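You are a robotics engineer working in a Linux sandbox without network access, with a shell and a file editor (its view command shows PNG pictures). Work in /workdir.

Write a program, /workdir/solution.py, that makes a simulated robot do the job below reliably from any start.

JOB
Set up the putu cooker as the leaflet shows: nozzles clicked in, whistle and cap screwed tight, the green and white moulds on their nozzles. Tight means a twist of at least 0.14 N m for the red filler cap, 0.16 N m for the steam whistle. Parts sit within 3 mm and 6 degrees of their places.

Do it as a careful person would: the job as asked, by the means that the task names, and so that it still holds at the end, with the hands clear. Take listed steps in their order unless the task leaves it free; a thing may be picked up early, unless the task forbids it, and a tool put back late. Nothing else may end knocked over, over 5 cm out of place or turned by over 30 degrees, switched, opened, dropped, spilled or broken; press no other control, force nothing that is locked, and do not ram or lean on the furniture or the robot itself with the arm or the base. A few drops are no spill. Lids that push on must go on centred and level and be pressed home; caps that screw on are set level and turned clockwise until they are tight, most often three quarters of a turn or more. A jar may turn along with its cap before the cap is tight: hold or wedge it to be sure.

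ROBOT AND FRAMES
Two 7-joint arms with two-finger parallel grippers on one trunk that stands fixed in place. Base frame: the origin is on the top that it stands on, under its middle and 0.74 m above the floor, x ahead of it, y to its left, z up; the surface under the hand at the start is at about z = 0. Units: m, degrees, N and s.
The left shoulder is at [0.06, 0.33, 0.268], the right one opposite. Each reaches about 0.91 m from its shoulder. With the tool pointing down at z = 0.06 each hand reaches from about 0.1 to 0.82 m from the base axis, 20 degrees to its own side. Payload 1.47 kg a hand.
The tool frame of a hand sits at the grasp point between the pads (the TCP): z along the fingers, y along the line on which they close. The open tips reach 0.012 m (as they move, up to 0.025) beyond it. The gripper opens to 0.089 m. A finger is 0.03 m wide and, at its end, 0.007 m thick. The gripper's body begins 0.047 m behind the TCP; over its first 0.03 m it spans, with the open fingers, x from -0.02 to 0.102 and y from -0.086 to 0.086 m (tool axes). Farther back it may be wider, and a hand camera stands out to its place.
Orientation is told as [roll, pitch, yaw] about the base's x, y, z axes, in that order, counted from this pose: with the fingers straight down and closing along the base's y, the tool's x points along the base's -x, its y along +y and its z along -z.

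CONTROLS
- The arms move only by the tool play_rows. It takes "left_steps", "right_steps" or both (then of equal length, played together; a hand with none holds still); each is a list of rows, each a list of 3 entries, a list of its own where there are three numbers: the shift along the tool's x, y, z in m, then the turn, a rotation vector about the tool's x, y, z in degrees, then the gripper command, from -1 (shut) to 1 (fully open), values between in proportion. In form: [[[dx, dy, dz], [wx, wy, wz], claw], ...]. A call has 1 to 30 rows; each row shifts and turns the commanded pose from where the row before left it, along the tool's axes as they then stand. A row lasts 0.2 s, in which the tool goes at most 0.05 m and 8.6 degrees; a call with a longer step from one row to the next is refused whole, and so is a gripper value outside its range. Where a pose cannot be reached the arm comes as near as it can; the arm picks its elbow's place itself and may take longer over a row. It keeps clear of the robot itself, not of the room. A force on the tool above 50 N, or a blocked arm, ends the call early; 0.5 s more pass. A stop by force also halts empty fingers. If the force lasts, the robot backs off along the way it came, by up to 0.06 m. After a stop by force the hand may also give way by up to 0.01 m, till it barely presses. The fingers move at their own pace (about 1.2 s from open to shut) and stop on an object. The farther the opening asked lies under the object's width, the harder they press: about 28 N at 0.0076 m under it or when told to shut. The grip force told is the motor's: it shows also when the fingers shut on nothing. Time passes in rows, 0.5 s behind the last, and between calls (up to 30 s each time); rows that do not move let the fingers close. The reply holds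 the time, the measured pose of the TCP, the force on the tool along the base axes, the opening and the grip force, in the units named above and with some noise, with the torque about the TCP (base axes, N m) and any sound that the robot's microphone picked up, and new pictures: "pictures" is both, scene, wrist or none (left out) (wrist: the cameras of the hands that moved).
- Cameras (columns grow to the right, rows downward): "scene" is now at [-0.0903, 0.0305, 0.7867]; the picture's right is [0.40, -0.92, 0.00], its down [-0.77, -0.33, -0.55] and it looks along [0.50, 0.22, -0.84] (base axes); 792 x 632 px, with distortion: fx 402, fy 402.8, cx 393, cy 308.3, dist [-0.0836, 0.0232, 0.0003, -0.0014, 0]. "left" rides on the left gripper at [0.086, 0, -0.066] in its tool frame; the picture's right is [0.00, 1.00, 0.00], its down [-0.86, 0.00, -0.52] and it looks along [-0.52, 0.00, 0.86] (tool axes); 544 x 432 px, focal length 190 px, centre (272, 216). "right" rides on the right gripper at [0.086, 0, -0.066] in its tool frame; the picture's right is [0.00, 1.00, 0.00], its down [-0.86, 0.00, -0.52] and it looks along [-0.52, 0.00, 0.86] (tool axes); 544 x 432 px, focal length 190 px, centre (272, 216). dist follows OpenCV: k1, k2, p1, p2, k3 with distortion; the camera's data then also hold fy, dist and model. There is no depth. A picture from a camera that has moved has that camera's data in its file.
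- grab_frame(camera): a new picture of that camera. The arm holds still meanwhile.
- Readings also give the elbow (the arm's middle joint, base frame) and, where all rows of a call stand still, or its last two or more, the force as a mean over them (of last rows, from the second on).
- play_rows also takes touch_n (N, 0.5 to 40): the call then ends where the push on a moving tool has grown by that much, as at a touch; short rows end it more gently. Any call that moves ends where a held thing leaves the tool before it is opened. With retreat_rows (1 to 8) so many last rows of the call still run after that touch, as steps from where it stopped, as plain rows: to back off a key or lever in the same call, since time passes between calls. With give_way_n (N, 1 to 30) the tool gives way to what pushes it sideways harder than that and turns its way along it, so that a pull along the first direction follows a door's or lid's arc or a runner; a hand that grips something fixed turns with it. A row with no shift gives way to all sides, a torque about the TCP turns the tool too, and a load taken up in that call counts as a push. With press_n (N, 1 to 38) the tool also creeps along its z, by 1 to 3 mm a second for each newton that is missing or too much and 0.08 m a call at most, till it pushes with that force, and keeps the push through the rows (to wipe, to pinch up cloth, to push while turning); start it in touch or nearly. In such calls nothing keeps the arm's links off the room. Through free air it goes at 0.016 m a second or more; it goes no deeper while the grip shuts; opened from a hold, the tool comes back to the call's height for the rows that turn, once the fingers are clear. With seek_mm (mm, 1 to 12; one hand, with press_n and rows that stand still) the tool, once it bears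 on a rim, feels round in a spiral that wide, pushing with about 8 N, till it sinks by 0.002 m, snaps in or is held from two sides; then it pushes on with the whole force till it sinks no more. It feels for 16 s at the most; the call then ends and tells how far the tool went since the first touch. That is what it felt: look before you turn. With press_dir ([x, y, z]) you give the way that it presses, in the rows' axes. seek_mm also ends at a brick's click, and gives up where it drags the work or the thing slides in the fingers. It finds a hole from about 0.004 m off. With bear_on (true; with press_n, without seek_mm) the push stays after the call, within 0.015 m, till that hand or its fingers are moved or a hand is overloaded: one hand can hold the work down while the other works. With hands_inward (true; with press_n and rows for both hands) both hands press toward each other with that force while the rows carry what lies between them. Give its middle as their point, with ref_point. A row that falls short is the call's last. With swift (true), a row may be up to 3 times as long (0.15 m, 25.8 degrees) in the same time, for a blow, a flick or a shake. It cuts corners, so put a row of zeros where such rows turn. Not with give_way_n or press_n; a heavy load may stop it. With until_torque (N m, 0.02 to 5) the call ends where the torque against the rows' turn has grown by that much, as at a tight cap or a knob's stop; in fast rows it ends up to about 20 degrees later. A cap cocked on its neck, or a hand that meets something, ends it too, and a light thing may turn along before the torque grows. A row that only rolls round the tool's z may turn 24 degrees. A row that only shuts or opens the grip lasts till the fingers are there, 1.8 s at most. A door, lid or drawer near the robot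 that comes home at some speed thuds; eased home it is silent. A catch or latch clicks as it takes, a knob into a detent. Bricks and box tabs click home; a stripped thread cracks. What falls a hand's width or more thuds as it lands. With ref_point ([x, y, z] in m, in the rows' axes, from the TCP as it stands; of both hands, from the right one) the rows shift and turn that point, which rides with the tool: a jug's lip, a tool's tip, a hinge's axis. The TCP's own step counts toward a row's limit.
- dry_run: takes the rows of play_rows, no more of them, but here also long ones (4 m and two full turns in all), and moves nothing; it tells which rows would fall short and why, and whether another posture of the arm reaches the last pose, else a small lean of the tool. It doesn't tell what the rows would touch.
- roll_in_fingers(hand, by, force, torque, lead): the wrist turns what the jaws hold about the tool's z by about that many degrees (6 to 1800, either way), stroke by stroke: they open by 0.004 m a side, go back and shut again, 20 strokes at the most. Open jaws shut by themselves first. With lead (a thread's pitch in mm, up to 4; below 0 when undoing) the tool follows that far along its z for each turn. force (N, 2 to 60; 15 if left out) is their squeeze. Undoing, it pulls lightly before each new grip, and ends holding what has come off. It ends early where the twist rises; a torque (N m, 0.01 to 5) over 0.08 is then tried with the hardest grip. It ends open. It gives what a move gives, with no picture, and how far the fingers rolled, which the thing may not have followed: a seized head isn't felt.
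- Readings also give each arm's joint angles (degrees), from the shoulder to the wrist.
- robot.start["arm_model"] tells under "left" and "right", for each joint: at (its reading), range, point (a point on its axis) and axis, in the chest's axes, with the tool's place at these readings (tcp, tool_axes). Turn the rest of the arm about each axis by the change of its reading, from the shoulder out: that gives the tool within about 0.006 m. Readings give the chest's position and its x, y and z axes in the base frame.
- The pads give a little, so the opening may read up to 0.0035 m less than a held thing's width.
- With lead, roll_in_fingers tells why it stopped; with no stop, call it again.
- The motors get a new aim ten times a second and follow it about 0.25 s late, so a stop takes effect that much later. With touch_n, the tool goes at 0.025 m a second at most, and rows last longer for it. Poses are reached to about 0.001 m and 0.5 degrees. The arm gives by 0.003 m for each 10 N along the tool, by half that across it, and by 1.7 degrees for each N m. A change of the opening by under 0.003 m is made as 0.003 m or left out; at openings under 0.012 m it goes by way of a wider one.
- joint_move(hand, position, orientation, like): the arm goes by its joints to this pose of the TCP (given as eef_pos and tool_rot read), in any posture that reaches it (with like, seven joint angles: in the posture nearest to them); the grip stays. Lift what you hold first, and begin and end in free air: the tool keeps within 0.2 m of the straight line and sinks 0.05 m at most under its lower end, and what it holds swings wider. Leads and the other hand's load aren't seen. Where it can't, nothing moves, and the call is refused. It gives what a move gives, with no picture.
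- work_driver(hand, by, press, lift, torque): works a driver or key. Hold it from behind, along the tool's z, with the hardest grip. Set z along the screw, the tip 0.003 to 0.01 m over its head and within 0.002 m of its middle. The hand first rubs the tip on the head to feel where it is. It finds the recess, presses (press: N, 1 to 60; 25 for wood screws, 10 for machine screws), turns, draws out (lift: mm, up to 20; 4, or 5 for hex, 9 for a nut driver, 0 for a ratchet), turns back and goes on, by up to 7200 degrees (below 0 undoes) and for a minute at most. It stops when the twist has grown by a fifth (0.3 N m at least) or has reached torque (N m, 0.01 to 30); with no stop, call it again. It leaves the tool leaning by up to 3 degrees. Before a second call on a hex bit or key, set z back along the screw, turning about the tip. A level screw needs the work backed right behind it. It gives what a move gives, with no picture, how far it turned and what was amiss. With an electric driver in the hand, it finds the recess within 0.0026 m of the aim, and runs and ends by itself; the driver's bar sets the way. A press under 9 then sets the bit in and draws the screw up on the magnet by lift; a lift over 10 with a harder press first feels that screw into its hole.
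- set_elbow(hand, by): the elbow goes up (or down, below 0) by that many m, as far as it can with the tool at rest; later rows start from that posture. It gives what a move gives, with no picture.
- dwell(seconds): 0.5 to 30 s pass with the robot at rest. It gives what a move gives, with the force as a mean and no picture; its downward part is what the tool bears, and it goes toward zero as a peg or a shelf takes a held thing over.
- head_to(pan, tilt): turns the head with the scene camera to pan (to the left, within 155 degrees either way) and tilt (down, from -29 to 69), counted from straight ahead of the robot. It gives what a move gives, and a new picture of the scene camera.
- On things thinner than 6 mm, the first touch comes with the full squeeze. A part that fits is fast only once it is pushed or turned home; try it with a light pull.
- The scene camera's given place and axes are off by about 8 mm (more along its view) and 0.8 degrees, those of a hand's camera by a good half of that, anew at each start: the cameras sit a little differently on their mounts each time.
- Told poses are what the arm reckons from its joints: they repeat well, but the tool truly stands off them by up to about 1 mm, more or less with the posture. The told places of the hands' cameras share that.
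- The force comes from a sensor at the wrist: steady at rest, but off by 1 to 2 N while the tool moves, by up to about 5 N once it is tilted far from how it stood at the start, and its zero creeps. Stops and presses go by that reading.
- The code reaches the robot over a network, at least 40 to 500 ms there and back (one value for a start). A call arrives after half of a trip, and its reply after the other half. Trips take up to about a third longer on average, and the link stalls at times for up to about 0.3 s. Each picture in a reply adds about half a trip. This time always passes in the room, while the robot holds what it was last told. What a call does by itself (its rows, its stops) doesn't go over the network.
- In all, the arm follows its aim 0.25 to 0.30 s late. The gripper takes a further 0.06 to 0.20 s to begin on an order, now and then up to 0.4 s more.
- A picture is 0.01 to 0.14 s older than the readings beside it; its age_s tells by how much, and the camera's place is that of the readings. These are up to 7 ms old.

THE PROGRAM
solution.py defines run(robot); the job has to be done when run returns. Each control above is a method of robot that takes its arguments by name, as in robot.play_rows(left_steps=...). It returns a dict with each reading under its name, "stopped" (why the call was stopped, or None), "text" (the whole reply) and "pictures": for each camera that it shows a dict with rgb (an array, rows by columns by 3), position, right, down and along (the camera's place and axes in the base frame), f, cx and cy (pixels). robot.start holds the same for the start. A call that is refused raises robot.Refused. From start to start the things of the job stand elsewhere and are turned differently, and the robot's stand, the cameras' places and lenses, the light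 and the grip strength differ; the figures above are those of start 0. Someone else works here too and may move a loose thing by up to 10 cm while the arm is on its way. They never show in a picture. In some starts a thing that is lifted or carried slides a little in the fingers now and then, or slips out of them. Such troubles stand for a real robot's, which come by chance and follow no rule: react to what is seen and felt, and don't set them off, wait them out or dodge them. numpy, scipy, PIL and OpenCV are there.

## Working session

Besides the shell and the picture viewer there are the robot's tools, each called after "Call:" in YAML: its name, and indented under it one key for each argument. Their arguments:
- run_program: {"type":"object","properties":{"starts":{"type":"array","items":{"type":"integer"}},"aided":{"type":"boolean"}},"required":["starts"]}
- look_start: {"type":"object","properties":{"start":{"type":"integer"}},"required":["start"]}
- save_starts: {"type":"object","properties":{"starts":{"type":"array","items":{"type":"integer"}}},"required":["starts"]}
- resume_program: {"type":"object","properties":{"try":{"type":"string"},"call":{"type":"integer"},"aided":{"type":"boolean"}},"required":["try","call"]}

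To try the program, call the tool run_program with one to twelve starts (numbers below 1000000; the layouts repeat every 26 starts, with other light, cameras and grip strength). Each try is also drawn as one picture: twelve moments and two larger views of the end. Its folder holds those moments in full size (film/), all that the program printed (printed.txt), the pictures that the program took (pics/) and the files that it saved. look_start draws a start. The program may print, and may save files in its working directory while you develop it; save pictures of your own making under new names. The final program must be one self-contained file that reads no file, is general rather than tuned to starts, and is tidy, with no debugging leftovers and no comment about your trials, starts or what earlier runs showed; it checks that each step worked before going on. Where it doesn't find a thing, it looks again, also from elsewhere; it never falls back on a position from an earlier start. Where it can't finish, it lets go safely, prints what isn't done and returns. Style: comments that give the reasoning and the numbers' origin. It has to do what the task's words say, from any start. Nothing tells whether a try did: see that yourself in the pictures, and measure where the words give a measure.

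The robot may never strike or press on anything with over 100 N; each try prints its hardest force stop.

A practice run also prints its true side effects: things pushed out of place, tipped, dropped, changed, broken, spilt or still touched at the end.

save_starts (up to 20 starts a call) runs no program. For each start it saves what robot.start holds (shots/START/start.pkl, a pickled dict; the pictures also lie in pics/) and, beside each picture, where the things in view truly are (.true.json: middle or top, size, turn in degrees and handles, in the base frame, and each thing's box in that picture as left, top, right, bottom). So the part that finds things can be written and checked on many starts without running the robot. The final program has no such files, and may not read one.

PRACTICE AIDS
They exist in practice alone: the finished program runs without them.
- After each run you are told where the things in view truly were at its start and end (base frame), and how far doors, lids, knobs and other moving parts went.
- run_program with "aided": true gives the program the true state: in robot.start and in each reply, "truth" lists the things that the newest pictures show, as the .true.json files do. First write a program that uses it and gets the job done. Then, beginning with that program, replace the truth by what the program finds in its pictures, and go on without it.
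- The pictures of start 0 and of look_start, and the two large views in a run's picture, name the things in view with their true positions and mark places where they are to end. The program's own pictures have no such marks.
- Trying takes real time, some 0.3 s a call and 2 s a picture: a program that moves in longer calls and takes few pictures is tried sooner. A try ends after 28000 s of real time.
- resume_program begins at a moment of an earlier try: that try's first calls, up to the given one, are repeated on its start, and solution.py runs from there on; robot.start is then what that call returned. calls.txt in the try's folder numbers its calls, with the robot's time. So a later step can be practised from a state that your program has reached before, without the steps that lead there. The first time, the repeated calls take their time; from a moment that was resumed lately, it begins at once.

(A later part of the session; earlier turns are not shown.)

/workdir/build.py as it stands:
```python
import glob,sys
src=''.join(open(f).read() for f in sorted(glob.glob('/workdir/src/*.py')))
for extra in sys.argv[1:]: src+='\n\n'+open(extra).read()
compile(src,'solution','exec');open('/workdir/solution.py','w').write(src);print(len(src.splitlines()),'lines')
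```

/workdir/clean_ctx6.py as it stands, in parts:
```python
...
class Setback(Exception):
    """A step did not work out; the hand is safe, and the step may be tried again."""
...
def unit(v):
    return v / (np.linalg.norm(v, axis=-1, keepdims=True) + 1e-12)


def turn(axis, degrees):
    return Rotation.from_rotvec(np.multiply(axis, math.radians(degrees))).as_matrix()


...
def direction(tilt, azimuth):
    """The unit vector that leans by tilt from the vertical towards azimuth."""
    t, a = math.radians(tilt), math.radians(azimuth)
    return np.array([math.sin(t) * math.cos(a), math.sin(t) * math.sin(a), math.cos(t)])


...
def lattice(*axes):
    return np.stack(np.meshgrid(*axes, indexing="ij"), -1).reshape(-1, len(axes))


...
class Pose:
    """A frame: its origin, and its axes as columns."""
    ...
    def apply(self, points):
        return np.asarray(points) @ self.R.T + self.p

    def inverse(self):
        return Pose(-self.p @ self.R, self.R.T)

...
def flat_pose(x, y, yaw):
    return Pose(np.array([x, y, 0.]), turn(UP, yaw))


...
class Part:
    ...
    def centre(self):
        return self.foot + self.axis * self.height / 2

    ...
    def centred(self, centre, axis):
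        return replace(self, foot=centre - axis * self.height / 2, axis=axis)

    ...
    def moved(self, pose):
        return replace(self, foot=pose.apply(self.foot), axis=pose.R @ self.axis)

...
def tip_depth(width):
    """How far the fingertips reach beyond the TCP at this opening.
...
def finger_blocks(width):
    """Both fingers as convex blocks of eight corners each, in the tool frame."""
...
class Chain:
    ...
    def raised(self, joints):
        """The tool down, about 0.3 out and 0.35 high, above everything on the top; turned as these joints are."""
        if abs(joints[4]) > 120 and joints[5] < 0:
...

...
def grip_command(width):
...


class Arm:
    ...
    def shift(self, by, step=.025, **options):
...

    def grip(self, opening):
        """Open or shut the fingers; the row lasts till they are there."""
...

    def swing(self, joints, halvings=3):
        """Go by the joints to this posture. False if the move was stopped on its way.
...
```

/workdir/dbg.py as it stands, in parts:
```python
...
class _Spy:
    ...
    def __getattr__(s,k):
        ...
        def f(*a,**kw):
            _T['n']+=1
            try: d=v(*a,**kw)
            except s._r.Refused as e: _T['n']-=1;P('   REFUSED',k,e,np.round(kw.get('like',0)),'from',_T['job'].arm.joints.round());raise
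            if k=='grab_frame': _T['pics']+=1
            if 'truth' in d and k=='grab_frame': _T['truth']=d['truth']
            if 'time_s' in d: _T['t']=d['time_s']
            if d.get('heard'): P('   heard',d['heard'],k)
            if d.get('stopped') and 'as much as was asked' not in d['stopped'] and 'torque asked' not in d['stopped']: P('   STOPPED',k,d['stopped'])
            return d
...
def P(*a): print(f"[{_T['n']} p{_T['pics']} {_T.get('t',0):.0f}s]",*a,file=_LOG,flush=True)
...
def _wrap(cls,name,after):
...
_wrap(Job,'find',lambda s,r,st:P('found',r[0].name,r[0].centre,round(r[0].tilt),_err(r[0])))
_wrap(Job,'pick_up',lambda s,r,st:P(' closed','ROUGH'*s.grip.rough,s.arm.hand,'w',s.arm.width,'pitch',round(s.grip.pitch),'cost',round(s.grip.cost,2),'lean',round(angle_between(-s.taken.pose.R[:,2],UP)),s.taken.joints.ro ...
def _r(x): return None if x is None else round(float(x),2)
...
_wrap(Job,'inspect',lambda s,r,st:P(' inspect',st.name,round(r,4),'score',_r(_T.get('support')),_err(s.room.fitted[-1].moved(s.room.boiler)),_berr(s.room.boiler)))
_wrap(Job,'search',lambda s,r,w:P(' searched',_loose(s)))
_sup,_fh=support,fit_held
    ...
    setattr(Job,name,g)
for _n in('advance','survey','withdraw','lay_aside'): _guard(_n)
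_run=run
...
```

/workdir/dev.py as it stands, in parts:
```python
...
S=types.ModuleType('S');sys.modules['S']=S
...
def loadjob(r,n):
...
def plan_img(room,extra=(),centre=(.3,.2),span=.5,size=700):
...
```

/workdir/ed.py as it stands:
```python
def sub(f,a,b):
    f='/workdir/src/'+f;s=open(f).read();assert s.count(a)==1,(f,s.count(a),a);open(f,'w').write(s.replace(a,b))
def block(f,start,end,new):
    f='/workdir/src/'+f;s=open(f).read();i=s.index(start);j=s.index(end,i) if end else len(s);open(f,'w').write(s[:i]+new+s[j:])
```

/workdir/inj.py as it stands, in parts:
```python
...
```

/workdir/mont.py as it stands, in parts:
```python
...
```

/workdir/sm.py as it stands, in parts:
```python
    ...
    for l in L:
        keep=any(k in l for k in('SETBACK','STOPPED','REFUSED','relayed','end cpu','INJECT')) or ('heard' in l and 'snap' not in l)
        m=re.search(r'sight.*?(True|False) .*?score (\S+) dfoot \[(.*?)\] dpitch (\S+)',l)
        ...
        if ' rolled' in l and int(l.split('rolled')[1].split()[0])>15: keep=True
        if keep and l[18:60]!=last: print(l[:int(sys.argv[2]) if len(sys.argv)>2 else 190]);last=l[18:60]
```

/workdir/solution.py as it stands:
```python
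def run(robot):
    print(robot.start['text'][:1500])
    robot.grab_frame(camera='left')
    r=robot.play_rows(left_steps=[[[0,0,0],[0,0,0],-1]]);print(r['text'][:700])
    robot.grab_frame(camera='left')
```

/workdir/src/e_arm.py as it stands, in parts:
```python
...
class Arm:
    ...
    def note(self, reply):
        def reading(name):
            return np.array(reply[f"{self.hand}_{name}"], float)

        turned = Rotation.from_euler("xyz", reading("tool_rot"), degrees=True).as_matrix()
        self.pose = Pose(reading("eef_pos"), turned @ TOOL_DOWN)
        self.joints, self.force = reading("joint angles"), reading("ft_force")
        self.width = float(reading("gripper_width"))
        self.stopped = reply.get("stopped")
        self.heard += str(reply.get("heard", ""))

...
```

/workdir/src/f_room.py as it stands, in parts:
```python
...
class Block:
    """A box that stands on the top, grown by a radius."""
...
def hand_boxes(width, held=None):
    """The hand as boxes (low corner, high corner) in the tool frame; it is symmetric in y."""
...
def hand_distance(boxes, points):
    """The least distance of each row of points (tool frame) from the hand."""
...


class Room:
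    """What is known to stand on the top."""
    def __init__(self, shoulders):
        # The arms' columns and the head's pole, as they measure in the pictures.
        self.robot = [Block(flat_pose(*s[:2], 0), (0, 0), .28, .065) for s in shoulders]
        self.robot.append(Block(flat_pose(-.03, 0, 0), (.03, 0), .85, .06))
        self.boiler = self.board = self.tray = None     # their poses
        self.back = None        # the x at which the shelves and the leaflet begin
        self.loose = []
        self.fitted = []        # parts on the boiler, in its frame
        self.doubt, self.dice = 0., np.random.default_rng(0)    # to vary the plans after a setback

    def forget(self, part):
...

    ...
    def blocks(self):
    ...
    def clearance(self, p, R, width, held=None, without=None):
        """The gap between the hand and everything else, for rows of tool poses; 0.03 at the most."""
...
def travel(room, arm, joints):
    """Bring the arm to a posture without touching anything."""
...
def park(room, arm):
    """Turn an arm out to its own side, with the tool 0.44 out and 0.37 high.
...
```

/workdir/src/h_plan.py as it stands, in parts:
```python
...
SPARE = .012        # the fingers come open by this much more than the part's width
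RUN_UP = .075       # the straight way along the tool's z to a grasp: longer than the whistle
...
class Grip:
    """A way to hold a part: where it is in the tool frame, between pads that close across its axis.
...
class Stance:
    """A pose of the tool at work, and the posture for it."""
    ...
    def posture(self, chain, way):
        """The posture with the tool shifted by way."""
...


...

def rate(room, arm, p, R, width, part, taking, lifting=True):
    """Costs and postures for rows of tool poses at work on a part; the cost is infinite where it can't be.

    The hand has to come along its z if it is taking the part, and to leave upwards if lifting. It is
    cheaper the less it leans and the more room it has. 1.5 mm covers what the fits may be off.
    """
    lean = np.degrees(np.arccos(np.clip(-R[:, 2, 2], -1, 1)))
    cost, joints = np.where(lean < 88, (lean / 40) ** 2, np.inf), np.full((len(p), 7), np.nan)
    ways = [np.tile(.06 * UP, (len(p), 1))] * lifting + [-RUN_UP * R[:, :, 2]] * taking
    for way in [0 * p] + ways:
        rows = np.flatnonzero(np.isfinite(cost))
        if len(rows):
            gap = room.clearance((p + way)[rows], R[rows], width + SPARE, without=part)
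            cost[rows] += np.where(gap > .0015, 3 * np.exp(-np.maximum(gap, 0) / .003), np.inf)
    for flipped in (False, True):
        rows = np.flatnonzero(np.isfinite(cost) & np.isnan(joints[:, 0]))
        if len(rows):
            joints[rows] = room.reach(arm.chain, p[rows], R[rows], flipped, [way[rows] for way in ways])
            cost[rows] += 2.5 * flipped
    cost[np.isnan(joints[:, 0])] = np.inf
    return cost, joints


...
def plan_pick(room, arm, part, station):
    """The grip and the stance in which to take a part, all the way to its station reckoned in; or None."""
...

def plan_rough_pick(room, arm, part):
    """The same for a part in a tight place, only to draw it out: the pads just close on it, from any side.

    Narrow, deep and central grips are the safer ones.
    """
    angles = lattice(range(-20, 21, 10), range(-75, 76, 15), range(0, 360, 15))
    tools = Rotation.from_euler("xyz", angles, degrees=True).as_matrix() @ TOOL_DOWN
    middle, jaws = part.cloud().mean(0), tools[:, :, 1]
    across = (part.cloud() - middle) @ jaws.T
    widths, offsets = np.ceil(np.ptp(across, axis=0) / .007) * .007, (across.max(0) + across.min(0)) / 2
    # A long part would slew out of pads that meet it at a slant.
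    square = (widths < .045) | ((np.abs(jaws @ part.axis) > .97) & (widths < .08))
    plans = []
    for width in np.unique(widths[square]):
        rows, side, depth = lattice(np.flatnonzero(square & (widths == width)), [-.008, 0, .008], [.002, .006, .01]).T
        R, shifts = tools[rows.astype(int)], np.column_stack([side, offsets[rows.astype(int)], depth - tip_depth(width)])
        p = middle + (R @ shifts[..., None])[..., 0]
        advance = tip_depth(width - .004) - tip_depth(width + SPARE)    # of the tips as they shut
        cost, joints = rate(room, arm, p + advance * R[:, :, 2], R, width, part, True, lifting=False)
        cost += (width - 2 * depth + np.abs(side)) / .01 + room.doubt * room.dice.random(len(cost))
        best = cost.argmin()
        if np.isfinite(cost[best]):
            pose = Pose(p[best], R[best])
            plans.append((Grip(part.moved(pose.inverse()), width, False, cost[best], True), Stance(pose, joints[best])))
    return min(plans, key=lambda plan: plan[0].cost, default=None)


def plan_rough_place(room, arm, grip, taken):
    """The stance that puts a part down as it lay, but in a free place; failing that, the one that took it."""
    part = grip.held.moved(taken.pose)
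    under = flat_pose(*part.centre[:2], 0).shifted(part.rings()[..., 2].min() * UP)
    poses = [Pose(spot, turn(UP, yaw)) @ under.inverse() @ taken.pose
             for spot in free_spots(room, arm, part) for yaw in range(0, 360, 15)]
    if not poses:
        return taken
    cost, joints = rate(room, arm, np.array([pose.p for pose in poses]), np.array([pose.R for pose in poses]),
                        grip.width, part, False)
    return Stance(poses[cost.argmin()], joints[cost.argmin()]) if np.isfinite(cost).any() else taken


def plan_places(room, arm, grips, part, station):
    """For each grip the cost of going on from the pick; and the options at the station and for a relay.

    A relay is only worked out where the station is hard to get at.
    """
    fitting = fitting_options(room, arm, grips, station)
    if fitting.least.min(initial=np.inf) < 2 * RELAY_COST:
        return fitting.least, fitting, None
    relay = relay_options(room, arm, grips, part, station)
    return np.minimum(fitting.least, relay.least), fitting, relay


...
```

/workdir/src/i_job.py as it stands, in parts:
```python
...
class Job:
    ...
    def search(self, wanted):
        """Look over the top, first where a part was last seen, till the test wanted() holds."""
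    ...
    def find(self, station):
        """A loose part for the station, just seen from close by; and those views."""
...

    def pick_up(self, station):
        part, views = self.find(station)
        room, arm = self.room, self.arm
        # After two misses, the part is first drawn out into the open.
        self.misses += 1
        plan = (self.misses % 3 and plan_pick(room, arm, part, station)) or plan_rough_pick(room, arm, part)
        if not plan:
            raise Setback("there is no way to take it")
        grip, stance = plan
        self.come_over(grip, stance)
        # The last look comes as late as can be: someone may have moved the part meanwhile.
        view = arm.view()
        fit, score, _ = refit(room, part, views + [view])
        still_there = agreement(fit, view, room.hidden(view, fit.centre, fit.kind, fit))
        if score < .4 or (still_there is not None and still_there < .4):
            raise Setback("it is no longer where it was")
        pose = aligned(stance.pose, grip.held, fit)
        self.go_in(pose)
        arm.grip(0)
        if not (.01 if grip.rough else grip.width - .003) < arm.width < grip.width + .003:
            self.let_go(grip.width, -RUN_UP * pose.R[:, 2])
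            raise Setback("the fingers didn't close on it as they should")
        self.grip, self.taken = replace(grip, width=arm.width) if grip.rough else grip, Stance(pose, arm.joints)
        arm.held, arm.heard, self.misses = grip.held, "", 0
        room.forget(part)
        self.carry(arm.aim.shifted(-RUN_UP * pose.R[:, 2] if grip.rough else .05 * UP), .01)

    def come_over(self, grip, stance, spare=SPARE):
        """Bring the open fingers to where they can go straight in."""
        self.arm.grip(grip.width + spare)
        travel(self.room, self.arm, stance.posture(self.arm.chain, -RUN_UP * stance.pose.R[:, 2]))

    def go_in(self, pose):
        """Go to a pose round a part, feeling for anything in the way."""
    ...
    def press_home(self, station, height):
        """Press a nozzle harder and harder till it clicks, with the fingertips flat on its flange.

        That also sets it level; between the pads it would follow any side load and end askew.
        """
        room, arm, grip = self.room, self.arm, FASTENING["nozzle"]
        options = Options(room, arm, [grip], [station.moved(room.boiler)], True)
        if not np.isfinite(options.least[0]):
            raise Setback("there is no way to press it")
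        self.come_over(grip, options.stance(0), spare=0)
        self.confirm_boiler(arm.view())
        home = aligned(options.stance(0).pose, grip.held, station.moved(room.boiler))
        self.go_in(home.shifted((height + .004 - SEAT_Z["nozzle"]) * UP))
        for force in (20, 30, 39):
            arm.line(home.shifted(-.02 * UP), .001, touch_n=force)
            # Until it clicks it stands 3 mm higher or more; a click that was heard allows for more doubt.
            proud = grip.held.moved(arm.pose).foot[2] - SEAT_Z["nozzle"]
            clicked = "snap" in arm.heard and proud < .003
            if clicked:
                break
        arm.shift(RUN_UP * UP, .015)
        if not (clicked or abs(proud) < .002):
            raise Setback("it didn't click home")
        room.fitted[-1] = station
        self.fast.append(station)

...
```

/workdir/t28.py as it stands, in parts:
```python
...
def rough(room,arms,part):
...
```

Call:
resume_program:
  try: "028_start10"
  call: 117

```text
start 10: the program ran to its end; ended at 283 s after 3 calls; force stops 0; side effects: none; picture: runs/029_start10/film.png
truly, at the start (base frame, m): putu boiler middle [0.331, 0.001, 0.052], turned 177.0 degrees; bamboo mould of green dough middle [0.369, -0.238, 0.042], turned -103.0 degrees; bamboo mould of white dough middle [0.447, -0.256, 0.042], turned -103.0 degrees; bamboo mould of white dough middle [0.429, -0.334, 0.042], turned -103.0 degrees; bamboo mould of green dough middle [0.351, -0.315, 0.042], turned -103.0 degrees; steam nozzle middle [0.449, 0.383, 0.029], turned 150.0 degrees; steam nozzle middle [0.357, 0.195, 0.029], turned -168.0 degrees; steam nozzle middle [0.358, 0.38, 0.029], turned -111.0 degrees; steam nozzle middle [0.427,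 0.241, 0.029], turned 40.0 degrees; red filler cap middle [0.209, 0.233, 0.019], turned -166.0 degrees; steam whistle middle [0.209, 0.352, 0.021], turned -68.0 degrees; packed snack box middle [0.651, 0.25, 0.229], turned -90.0 degrees; nozzle board middle [0.345, 0.276, 0.012], turned -88.0 degrees; packed snack box middle [0.661, 0.248, 0.174], turned -92.0 degrees; leaflet middle [0.641, -0.133, 0.133], turned -93.0 degrees; mould tray middle [0.399, -0.286, 0.007], turned -103.0 degrees
truly, at the end (base frame, m): putu boiler middle [0.331, 0.001, 0.052], turned 177.0 degrees; bamboo mould of green dough middle [0.369, -0.238, 0.042], turned -103.0 degrees; bamboo mould of white dough middle [0.447, -0.256, 0.042], turned -103.0 degrees; bamboo mould of white dough middle [0.429, -0.334, 0.042], turned -103.0 degrees; bamboo mould of green dough middle [0.351, -0.315, 0.042], turned -103.0 degrees; steam nozzle middle [0.357, 0.195, 0.029], turned -168.0 degrees; steam nozzle middle [0.427, 0.241, 0.029], turned 40.0 degrees; red filler cap middle [0.262, 0.047, 0.094], turned 31.0 degrees; steam whistle middle [0.172, 0.32, 0.011], turned 38.0 degrees; nozzle board middle [0.345, 0.276, 0.012], turned -88.0 degrees; red checked towel middle [0.101, -0.682, 0.023], its own corners [[0.197, -0.628, 0.01], [0.129, -0.706, 0.001], [0.009, -0.77, 0.001], [0.134, -0.628, 0.02]], 20% lying open
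time_s: 281.4
left_eef_pos: [0.1806, 0.3169, 0.0486]
left_tool_rot: [-10.3, 30.8, -60.2]
left_ft_force: [0.4, 0.5, 0.2]
left_wrist_torque: [-0.09, 0.06, 0.03]
left_gripper_width: 0.0396
left_gripper_force: 0.0
left_joint angles: [20.4, -20.7, 2.3, 172.1, -10.2, 60.0, 152.6]
left_elbow: [0.008, 0.347, 0.5609]
left hand out of reach, approached as far as the arm can: row 13 (row 13: the arm would meet the robot's body; short by 0.005 m and 0.0 degrees)
right_eef_pos: [-0.0164, -0.7645, 0.3533]
right_tool_rot: [-0.2, 0.2, 80.2]
right_ft_force: [0.1, 0.1, 0.1]
right_wrist_torque: [-0.02, 0.04, 0.0]
right_gripper_width: 0.0888
right_gripper_force: 0.1
right_joint angles: [-97.2, -7.2, -2.7, 104.3, -0.1, 82.8, 0.0]
right_elbow: [0.0559, -0.3449, 0.565]
left joints allow a turn about the tool's z of: [230.0, -20.0]
chest position: [0.0, -0.0001, 0.2679]
chest axes: [[1.0, 0.0, 0.0], [0.0, 1.0, 0.0], [0.0, 0.0, 1.0]]
head pan, tilt: [0.9, 60.7]
time_s: 282.9
left_eef_pos: [0.1807, 0.3168, 0.0486]
left_tool_rot: [-10.3, 30.8, -60.2]
left_ft_force: [0.3, 0.4, 0.6]
left_mean force: [0.34, 0.43, 0.34]
left_wrist_torque: [-0.1, 0.03, 0.02]
left_gripper_width: 0.0
left_gripper_force: 22.8
left_joint angles: [20.4, -20.7, 2.3, 172.1, -10.2, 59.9, 152.6]
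left_elbow: [0.008, 0.347, 0.5609]
right_eef_pos: [-0.0164, -0.7645, 0.3533]
right_tool_rot: [-0.2, 0.2, 80.2]
right_ft_force: [0.1, 0.2, -0.1]
right_mean force: [0.13, 0.16, 0.03]
right_wrist_torque: [-0.03, 0.03, 0.01]
right_gripper_width: 0.0888
right_gripper_force: 0.1
right_joint angles: [-97.2, -7.2, -2.7, 104.3, -0.1, 82.8, 0.0]
right_elbow: [0.0559, -0.3449, 0.565]
left joints allo
```

```bash
cd /workdir && cat > x5.py <<'EOF'
import re
def probe(robot,arm,targets):
    rows=[];aim=arm.aim
    for t in targets:
        rows.append([((t.p-aim.p)@aim.R).tolist(),Rotation.from_matrix(aim.R.T@t.R).as_rotvec(degrees=True).tolist(),grip_command(.04)]);aim=t
    return robot.dry_run(**{arm.hand+'_steps':rows})
def run(robot):
    L,Rr=Arm(robot,'left'),Arm(robot,'right');col=np.array([.06,.33,0]);first=True
    L.grip(.04);Rr.grip(.04)
    for arm in (L,Rr):
        if arm is Rr:
            L.swing(L.chain.raised(L.joints));park(Room([L.chain.shoulder,Rr.chain.shoulder]),L)
            Rr.swing(np.array([0,-7,0,104,0,83,0.]));Rr.swing(np.array([50,15,0,100,0,83,0.]))
        for name,yaw in (('cam out',180),('cam in',0),('cam +y',-90),('cam -y',90)):
          for az in (0,45,90,-45,-90):
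            if arm is Rr and az>0: continue
            out=[]
            for lean in (0,15,30,45,60,75):
                R=turn(np.cross(UP,direction(90,az)),lean)@turn(UP,yaw)@TOOL_DOWN
                tip=lambda r,z:Pose(col+[r,0,z]-R[:,2]*.024,R)
                s=arm.aim
                d=probe(robot,arm,[Pose(tip(.3,.25).p,s.R),tip(.3,.25),tip(.25,.012)]+[tip(r,.012) for r in np.arange(.18,.055,-.005)])
                t=' '.join(str(v) for k,v in d.items() if 'short' in k)
                if first and t: print(d['text'][:600]);first=False
                m=re.search(r'row (\d+): ([^;]*)',t)
                out.append('ok' if not m else f"{.185-.005*(int(m[1])-3):.3f}{'B' if 'body' in m[2] else 'x'}" if int(m[1])>3 else '-')
            print(arm.hand,name,az,out)
EOF
python3 build.py x5.py
```

```text
2110 lines
```

Call:
resume_program:
  try: "028_start10"
  call: 111

```text
start 10: the program ran to its end; ended at 295 s after 199 calls; force stops 0; side effects: none; picture: runs/030_start10/film.png
truly, at the start (base frame, m): putu boiler middle [0.331, 0.001, 0.052], turned 177.0 degrees; bamboo mould of green dough middle [0.369, -0.238, 0.042], turned -103.0 degrees; bamboo mould of white dough middle [0.447, -0.256, 0.042], turned -103.0 degrees; bamboo mould of white dough middle [0.429, -0.334, 0.042], turned -103.0 degrees; bamboo mould of green dough middle [0.351, -0.315, 0.042], turned -103.0 degrees; steam nozzle middle [0.449, 0.383, 0.029], turned 150.0 degrees; steam nozzle middle [0.357, 0.195, 0.029], turned -168.0 degrees; steam nozzle middle [0.358, 0.38, 0.029], turned -111.0 degrees; steam nozzle middle [0.427, 0.241, 0.029], turned 40.0 degrees; red filler cap middle [0.209, 0.233, 0.019], turned -166.0 degrees; steam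 whistle middle [0.209, 0.352, 0.021], turned -68.0 degrees; packed snack box middle [0.651, 0.25, 0.229], turned -90.0 degrees; nozzle board middle [0.345, 0.276, 0.012], turned -88.0 degrees; packed snack box middle [0.661, 0.248, 0.174], turned -92.0 degrees; leaflet middle [0.641, -0.133, 0.133], turned -93.0 degrees; mould tray middle [0.399, -0.286, 0.007], turned -103.0 degrees
truly, at the end (base frame, m): putu boiler middle [0.331, 0.001, 0.052], turned 177.0 degrees; bamboo mould of green dough middle [0.369, -0.238, 0.042], turned -103.0 degrees; bamboo mould of white dough middle [0.447, -0.256, 0.042], turned -103.0 degrees; bamboo mould of white dough middle [0.429, -0.334, 0.042], turned -103.0 degrees; bamboo mould of green dough middle [0.351, -0.315, 0.042], turned -103.0 degrees; steam nozzle middle [0.449, 0.383, 0.029], turned 150.0 degrees; steam nozzle middle [0.357, 0.195, 0.029], turned -168.0 degrees; steam nozzle middle [0.358, 0.38, 0.029], turned -111.0 degrees; steam nozzle middle [0.427, 0.241, 0.029], turned 40.0 degrees; red filler cap middle [0.262, 0.047, 0.094], turned 31.0 degrees; steam whistle middle [0.172, 0.32, 0.011], turned 38.0 degrees; nozzle board middle [0.345, 0.276, 0.012], turned -88.0 degrees; leaflet middle [0.641, -0.133, 0.133], turned -93.0 degrees; packed snack box middle [0.651, 0.25, 0.229], turned -90.0 degrees; mould tray middle [0.399, -0.286, 0.007], turned -103.0 degrees; packed snack box middle [0.661, 0.248, 0.174], turned -92.0 degrees
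left hand would fall short: row 7, 8, 9, 10, 11, 12, 13, 14, 15, 16, 17, 18, 19, 20, 21, 22, 23, 24, 25, 26, 27, 28 (row 7: joint 2, 4 at its end (1 is at the shoulder); short by 0.006 m and 1.0 degrees; no clear posture reaches the last pose from here)
left cam out 0 ['0.165x', '0.095B', '0.080B', '0.075B', '0.070B', '0.060B']
left cam out 45 ['0.165x', '0.110B', '0.085B', '0.085B', '0.085B', '0.080B']
left cam out 90 ['0.165x', '0.155x', '0.110B', '0.095B', '0.095B', '0.095B']
left cam out -45 ['0.165x', '0.105x', '0.085B', '0.085B', '0.085B', '0.080B']
left cam out -90 ['0.165x', '0.150x', '0.105B', '0.095B', '0.095B', '0.095B']
left cam in 0 ['0.180B', '0.145B', '0.105B', '0.075B', '0.070B', '0.060B']
left cam in 45 ['0.180B', '0.155B', '0.120B', '0.085B', '0.085B', '0.080B']
left cam in 90 ['0.180B', '0.175B', '0.160B', '0.145B', '0.155x', '-']
left cam in -45 ['0.180B', '0.150B', '0.120B', '0.085B', '0.085B', '0.080B']
left cam in -90 ['0.180B', '0.175B', '0.160B', '0.145B', '0.095B', '0.095B']
left cam +y 0 ['0.180B', '0.125B', '0.105B', '0.095B', '0.090B', '0.085B']
left cam +y 45 ['0.180B', '0.130B', '0.110B', '0.105B', '0.100B', '0.090B']
left cam +y 90 ['0.180B', '0.155x', '0.150B', '0.130B', '0.115B', '0.105B']
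left cam +y -45 ['0.180B', '0.130B', '0.110B', '0.105B', '0.100B', '0.090B']
left cam +y -90 ['0.180B', '0.165B', '0.140B', '0.130B', '0.115B', '0.105B']
left cam -y 0 ['0.165x', '0.120B', '0.105B', '0.095B', '0.090B', '0.085B']
left cam -y 45 ['0.165x', '0.130B', '0.110B', '0.105B', '0.100B', '0.090B']
left cam -y 90 ['0.165x', '0.155x', '0.145B', '0.130B', '0.115B', '0.105B']
left cam -y -45 ['0.165x', '0.130B', '0.110B', '0.105B', '0.100B', '0.090B']
left cam -y -90 ['0.165x', '0.150x', '0.140B', '0.130B', '0.115B', '0.105B']
right cam out 0 ['-', '-', '-', '-', '-', '-']
right cam out -45 ['-', '-', '-', '-', '-', '-']
right cam out -90 ['-', '-', '-', '-', '-', '-']
right cam in 0 ['-', '-', '-', '-', '-', '-']
right cam in -45 ['-', '-', '-', '-', '-', '-']
right cam in -90 ['-', '-', '-', '-', '-', '-']
right cam +y 0 ['-', '-', '-', '-', '-', '-']
right cam +y -45 ['-', '-', '-', '-', '-', '-']
right cam +y -90 ['-', '-', '-', '-', '-', '-']
right cam -y 0 ['-', '-', '-', '-', '-', '-']
right cam -y -45 ['-', '-', '-', '-', '-', '-']
right cam -y -90 ['-', '-', '-', '-', '-', '-']
```

```bash
cd /workdir; cat > t30.py <<'EOF'
from dev import *
import re,ast
col=np.array([.06,.33,0]);YAW={'cam out':180,'cam in':0,'cam +y':-90,'cam -y':90}
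boxes=S.hand_boxes(.04)
for l in open('runs/030_start10/printed.txt'):
    m=re.match(r'left (cam \S+) (-?\d+) (\[.*\])',l)
    if not m: continue
    out=[]
    for lean,v in zip((0,15,30,45,60,75),ast.literal_eval(m[3])):
        if not v.endswith('B'): out.append('   .     ');continue
        R=S.turn(np.cross(S.UP,S.direction(90,int(m[2]))),lean)@S.turn(S.UP,YAW[m[1]])@S.TOOL_DOWN
        p=col+[float(v[:-1])+.0025,0,.012]-R[:,2]*.024
        ax=col+np.outer(np.linspace(0,.3,61),S.UP)
        d=[S.hand_distance(b[None],((ax-p)@R)[None])[0] for b in boxes]
        out.append(f'{min(d):.3f}({np.argmin(d)}) ')
    print(m[1],m[2].rjust(3),' '.join(out))
R=Rot.from_euler('xyz',[-10.3,30.8,-60.2],degrees=True).as_matrix()@S.TOOL_DOWN;p=np.array([.1806,.3169,.0486])
print([S.hand_distance(b[None],((ax-p)@R)[None])[0].round(3) for b in boxes])
EOF
python3 t30.py
```

```text
cam out   0    .      0.085(4)  0.072(0)  0.070(0)  0.068(0)  0.062(0) 
cam out  45    .      0.092(4)  0.075(0)  0.074(0)  0.074(0)  0.067(0) 
cam out  90    .         .      0.073(4)  0.068(4)  0.080(2)  0.082(1) 
cam out -45    .         .      0.075(0)  0.074(0)  0.074(0)  0.067(0) 
cam out -90    .         .      0.068(4)  0.068(4)  0.080(2)  0.082(1) 
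cam in   0 0.079(5)  0.065(5)  0.053(5)  0.054(5)  0.068(0)  0.062(0) 
cam in  45 0.079(5)  0.069(5)  0.053(5)  0.045(5)  0.074(0)  0.067(0) 
cam in  90 0.079(5)  0.073(5)  0.059(5)  0.052(5)     .         .     
cam in -45 0.079(5)  0.064(5)  0.053(5)  0.045(5)  0.074(0)  0.067(0) 
cam in -90 0.079(5)  0.073(5)  0.059(5)  0.052(5)  0.045(5)  0.060(5) 
cam +y   0 0.120(2)  0.077(2)  0.073(2)  0.076(0)  0.078(0)  0.080(0) 
cam +y  45 0.120(2)  0.079(2)  0.069(2)  0.077(2)  0.079(0)  0.071(0) 
cam +y  90 0.120(2)     .      0.091(2)  0.072(2)  0.060(2)  0.056(2) 
cam +y -45 0.120(2)  0.079(2)  0.069(2)  0.077(2)  0.079(0)  0.071(0) 
cam +y -90 0.120(2)  0.106(3)  0.081(2)  0.072(2)  0.060(2)  0.056(2) 
cam -y   0    .      0.072(2)  0.073(2)  0.076(0)  0.078(0)  0.080(0) 
cam -y  45    .      0.079(2)  0.069(2)  0.077(2)  0.079(0)  0.071(0) 
cam -y  90    .         .      0.086(2)  0.072(2)  0.060(2)  0.056(2) 
cam -y -45    .      0.079(2)  0.069(2)  0.077(2)  0.079(0)  0.071(0) 
cam -y -90    .         .      0.081(2)  0.072(2)  0.060(2)  0.056(2) 
[np.float32(0.081), np.float32(0.083), np.float32(0.079), np.float32(0.094), np.float32(0.102), np.float32(0.076)]
```

```bash
cd /workdir && cat > e1.py <<'EOF'
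from ed import *
sub('e_arm.py','''        self.stopped = reply.get("stopped")
''','''        self.stopped = reply.get("stopped") or ("out of reach" if "out of reach" in reply.get("text", "") else None)
''')
sub('f_room.py','''        # The arms' columns and the head's pole, as they measure in the pictures.
        self.robot = [Block(flat_pose(*s[:2], 0), (0, 0), .28, .065) for s in shoulders]
''','''        # The arms' columns and the head's pole, as they measure in the pictures. By dry runs, the
        # robot itself keeps the fingers up to 0.082 from the axis at a column's foot.
        self.robot = [Block(flat_pose(*s[:2], 0), (0, 0), height, radius)
                      for s in shoulders for height, radius in ((.28, .065), (.04, .082))]
''')
block('h_plan.py','def plan_rough_pick(','def plan_rough_place','''def rough_picks(room, arm, part, cloud):
    """For each opening, the best grip and stance in which the pads just close on these points of a part.

    Narrow, deep and central grips are the safer ones.
    """
    angles = lattice(range(-20, 21, 10), range(-75, 76, 15), range(0, 360, 15))
    tools = Rotation.from_euler("xyz", angles, degrees=True).as_matrix() @ TOOL_DOWN
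    middle, jaws = cloud.mean(0), tools[:, :, 1]
    across = (cloud - middle) @ jaws.T
    widths, offsets = np.ceil(np.ptp(across, axis=0) / .007) * .007, (across.max(0) + across.min(0)) / 2
    # A long part would slew out of pads that meet it at a slant. End to end, they need all of it between them.
    slant = np.abs(jaws @ part.axis)
    square = (part.height < .05) | (slant < .35) | ((slant > .97) & (widths > part.height) & (widths < .08))
    for width in np.unique(widths[square]):
        rows, side, depth = lattice(np.flatnonzero(square & (widths == width)), [-.008, 0, .008], [.002, .006, .01]).T
        R, shifts = tools[rows.astype(int)], np.column_stack([side, offsets[rows.astype(int)], depth - tip_depth(width)])
        p = middle + (R @ shifts[..., None])[..., 0]
        advance = tip_depth(width - .004) - tip_depth(width + SPARE)    # of the tips as they shut
        cost, joints = rate(room, arm, p + advance * R[:, :, 2], R, width, part, True, lifting=False)
        cost += (width - 2 * depth + np.abs(side) + math.dist(middle, part.centre)) / .01
        best = (cost + room.doubt * room.dice.random(len(cost))).argmin()
        if np.isfinite(cost[best]):
            pose = Pose(p[best], R[best])
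            yield Grip(part.moved(pose.inverse()), width, False, cost[best], True), Stance(pose, joints[best])


def plan_rough_pick(room, arm, part):
    """A grip and a stance to draw a part out of a tight place, a long one also by either half; or None."""
    cloud = part.cloud()
    upper = (cloud - part.centre) @ part.axis > 0
    pieces = [cloud] + [cloud[upper], cloud[~upper]] * int(part.height > .05)
    plans = [plan for piece in pieces for plan in rough_picks(room, arm, part, piece)]
    return min(plans, key=lambda plan: plan[0].cost, default=None)


''')
EOF
python3 e1.py
cat >> t28.py <<'EOF'
job,st=loadjob('027_start10',112);room=job.room;room.doubt=0;room.robot=S.Room([a.chain.shoulder for a in job.arms]).robot
part=[p for p in room.loose if p.kind==st.kind and p.tilt>60][0];print(rough(room,job.arms,part),[S.plan_pick(room,a,part,st) is not None for a in job.arms])
g,sta=S.plan_rough_pick(room,job.arms[0],part)
cv2.imwrite('m.png',plan_img(room,[(sta.pose.apply(b),(255,0,0)) for b in S.finger_blocks(g.width+S.SPARE)],centre=part.centre,span=.15,size=450))
EOF
python3 t28.py
```

```text
['left c5.4 w0.028 lean30 putTrue 0.9s', 'right c5.4 w0.028 lean30 putTrue 0.9s']
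['left c6.4 w0.042 lean0 putTrue 1.0s', 'right c6.4 w0.042 lean0 putTrue 1.0s']
['left none 0.8s', 'right none 1.0s'] [False, False]Traceback (most recent call last):
  File "/workdir/t28.py", line 17, in <module>
    g,sta=S.plan_rough_pick(room,job.arms[0],part)
    ^^^^^
TypeError: cannot unpack non-iterable NoneType object
```

View /workdir/m.png

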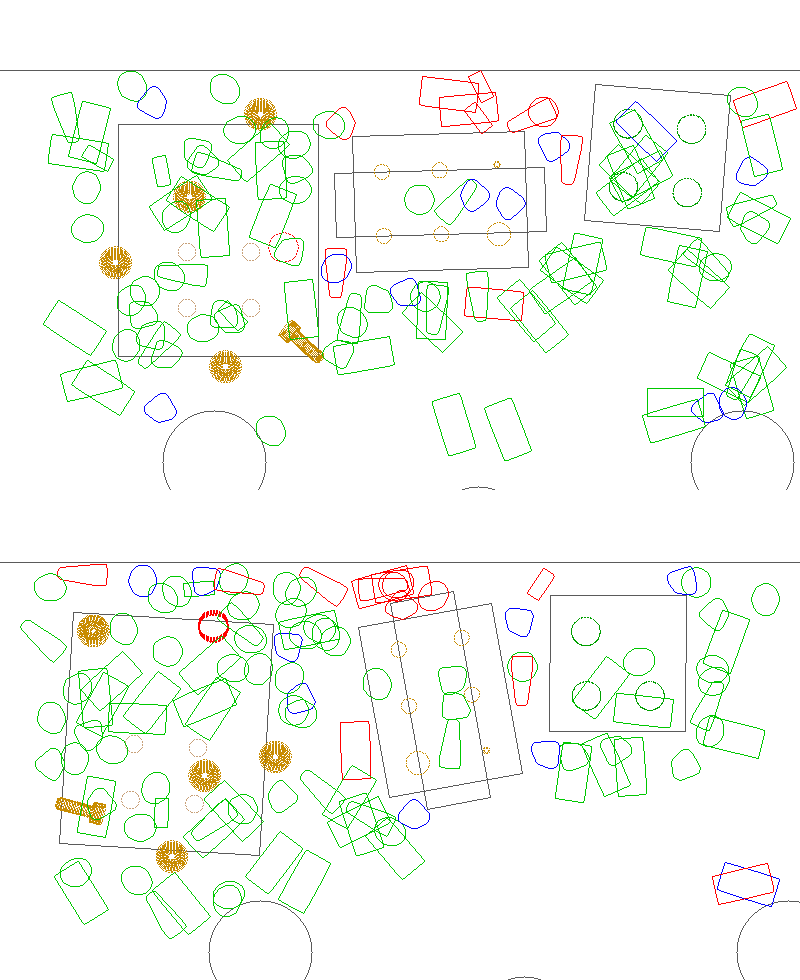

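```bash
cd /workdir && cat > e1.py <<'EOF'
from ed import *
block('h_plan.py','def rate(','    for way in [0 * p] + ways','''def rate(room, arm, p, R, width, part, taking, onward=(.06 * UP,)):
    """Costs and postures for rows of tool poses at work on a part; the cost is infinite where it can't be.

    The hand has to come along its z if it is taking the part, and to go on by each onward shift.
    It is cheaper the less it leans and the more room it has. 1.5 mm covers what the fits may be off.
    """
    lean = np.degrees(np.arccos(np.clip(-R[:, 2, 2], -1, 1)))
    cost, joints = np.where(lean < 88, (lean / 40) ** 2, np.inf), np.full((len(p), 7), np.nan)
    ways = [np.tile(way, (len(p), 1)) for way in onward] + [-RUN_UP * R[:, :, 2]] * taking
''')
sub('h_plan.py','part, True, lifting=False)','part, True, ())')
sub('h_plan.py','''    angles = lattice(range(-20, 21, 10), range(-75, 76, 15), range(0, 360, 15))
    tools = Rotation.from_euler("xyz", angles, degrees=True).as_matrix() @ TOOL_DOWN
''','''    tools = orientations(range(-20, 21, 10), range(-75, 76, 15), range(0, 360, 15))
''')
sub('h_plan.py','''def rough_picks(''','''def orientations(rolls, pitches, yaws):
    return Rotation.from_euler("xyz", lattice(rolls, pitches, yaws), degrees=True).as_matrix() @ TOOL_DOWN


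def rough_picks(''')
sub('h_plan.py','''def plan_places(''','''def plan_push(room, arm, part):
    """A stance behind a part, and the way from there along which the fingertips push it into the open; or None."""
    cloud, others, ground = part.cloud(), cKDTree(room.cloud(part)), room.ground(part.centre)
    gauges = [lambda points: others.query(points)[0]] + [b.distance for b in room.blocks() if b.height > ground]
    R = orientations((-15, 0, 15), range(-45, 46, 15), range(0, 360, 30))
    tips = R[:, :, 2] * tip_depth(SPARE)
    tips[:, 2] = (R[:, 2] @ np.vstack(finger_blocks(SPARE)).T).min(1)
    plans = []
    for way in (direction(90, azimuth) for azimuth in range(0, 360, 15)):
        # The part may slide along what it touches, but it must not be pushed into anything, nor off the lid.
        gaps = np.array([[gauge(cloud + length * way).min() for gauge in gauges] for length in (0, .02, .04, .07)])
        if (gaps < np.minimum(gaps[0], .003) - .003).any() or room.ground(part.centre + .07 * way) < ground - .02:
            continue
        for back in (.025, .035, .05):
            p, length = np.append((part.centre - back * way)[:2], ground + .003) - tips, back + .045
            cost, joints = rate(room, arm, p, R, 0, part, True, np.outer((.25, .5, .75, 1), length * way))
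            for start in (p, p - .02 * R[:, :, 2]):
                cost[room.clearance(start, R, SPARE) < .002] = np.inf
            cost += 4 * np.abs(R[:, :, 2] @ way) - min(gaps[-1].min(), .05) / .01 + room.doubt * room.dice.random()
            best = cost.argmin()
            if np.isfinite(cost[best]):
                plans.append((cost[best], Stance(Pose(p[best], R[best]), joints[best]), length * way))
    return min(plans, key=lambda plan: plan[0])[1:] if plans else None


def plan_places(''')
block('i_job.py','    def pick_up(self','        # The last look comes','''    def pick_up(self, station):
        """Take a part for the station. One that is hard to get at, or was missed twice, is brought out first."""
        part, views = self.find(station)
        room, arm = self.room, self.arm
        self.misses = (self.misses + 1) % 4
        plan = ((self.misses in (1, 2) and plan_pick(room, arm, part, station))
                or (self.misses and plan_rough_pick(room, arm, part)))
        if not plan:
            return self.push_clear(part)
        grip, stance = plan
        self.come_over(stance, grip.width + SPARE)
''')
block('i_job.py','    def come_over','        travel(self.room, self.arm, stance.posture(self.arm.chain, -RUN_UP','''    def push_clear(self, part):
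        """Push a part out of a place where the fingers can't get round it, with too little force to move the boiler."""
        room, arm = self.room, self.arm
        plan = plan_push(room, arm, part)
        if not plan:
            raise Setback("there is no way to get at it")
        stance, way = plan
        self.come_over(stance, SPARE)
        self.go_in(stance.pose)
        arm.shift(way, .005, touch_n=4)
        room.forget(part)
        room.loose.append(part.centred(np.append((arm.pose.p + .02 * unit(way))[:2], part.centre[2]), part.axis))
        arm.shift(-RUN_UP * stance.pose.R[:, 2], .015)
        self.misses = 0

    def come_over(self, stance, opening):
        """Bring the fingers to where they can go straight in."""
        self.arm.grip(opening)
''')
sub('i_job.py','self.come_over(grip, stance)\n        self.confirm','self.come_over(stance, grip.width + SPARE)\n        self.confirm')
sub('i_job.py','self.come_over(grip, options.stance(0), spare=0)','self.come_over(options.stance(0), grip.width)')
EOF
python3 e1.py; cat > t28.py <<'EOF'
from t14 import *
ims=[]
for r,n in (('027_start10',112),('027_start11',400)):
    job,st=loadjob(r,n);room=job.room;room.doubt=0;room.robot=S.Room([a.chain.shoulder for a in job.arms]).robot
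    part=[p for p in room.loose if p.kind==st.kind and p.tilt>60][0];t=time.time()
    pl=S.plan_push(room,job.arms[0],part);print(time.time()-t,pl and (pl[0].pose.p,pl[0].pose.rpy(),pl[0].joints,pl[1]))
    ex=[(pl[0].pose.apply(b)+w,c) for b in S.finger_blocks(S.SPARE)[::3] for w,c in((0,(255,0,0)),(pl[1],(0,160,0)))] if pl else []
    ims.append(plan_img(room,ex,centre=part.centre,span=.15,size=450))
cv2.imwrite('m.png',np.hstack(ims))
EOF
python3 t28.py
```

```text
2.2173242568969727 (array([0.1845, 0.3722, 0.0321]), array([  0., -30., 180.]), array([-10.9191, -14.9651,   0.    , 170.851 ,  -6.7324,  53.8518,  -5.4878]), array([-0.   , -0.095,  0.   ]))
0.6213910579681396 None
```

View /workdir/m.png

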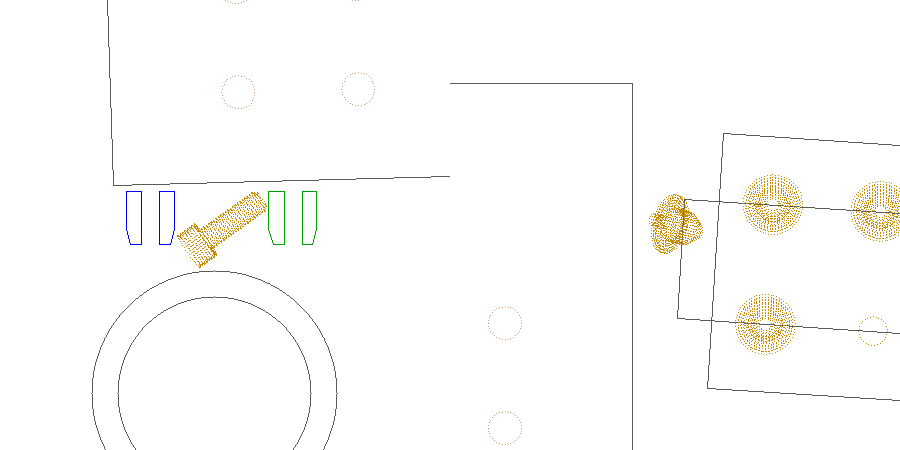

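```bash
cd /workdir && python3 - <<'EOF'
s=open('/workdir/dbg.py').read()
s=s.replace("""_wrap(Job,'search',""","""_wrap(Job,'push_clear',lambda s,r,p:P(' PUSHED',p.name,p.centre,'->',s.room.loose[-1].centre))
_wrap(Job,'search',""")
s=s.replace("""            if d.get('stopped') and""","""            if 'out of reach' in d.get('text',''): P('   STOPPED short',[v for q,v in d.items() if 'out of reach' in q])
            if d.get('stopped') and""")
s=s.replace("lambda s,r,st:P(' closed',","lambda s,r,st:s.arm.held and P(' closed',")
s=s.replace("for _n in('advance','survey','withdraw','lay_aside')","for _n in('advance','survey','withdraw')")
open('/workdir/dbg.py','w').write(s)
s=open('/workdir/sm.py').read()
s=s.replace("'INJECT'","'INJECT','PUSHED'").replace("        if keep and","        m=re.search(r'found .*?\\] (\\d+) err',l)\n        if m: keep=int(m[1])>5 and not ('whistle' in l and 90<int(m[1])<100 and 'INJ' not in ''.join(L[:L.index(l)]))\n        if keep and")
open('/workdir/sm.py','w').write(s)
EOF
echo "SALT=0
WHICH=lambda r:{0,1,int(r.integers(2,6)),int(r.integers(6,8)),int(r.integers(8,10))}" > p.py; python3 build.py dbg.py p.py inj.py
```

```text
2270 lines
```

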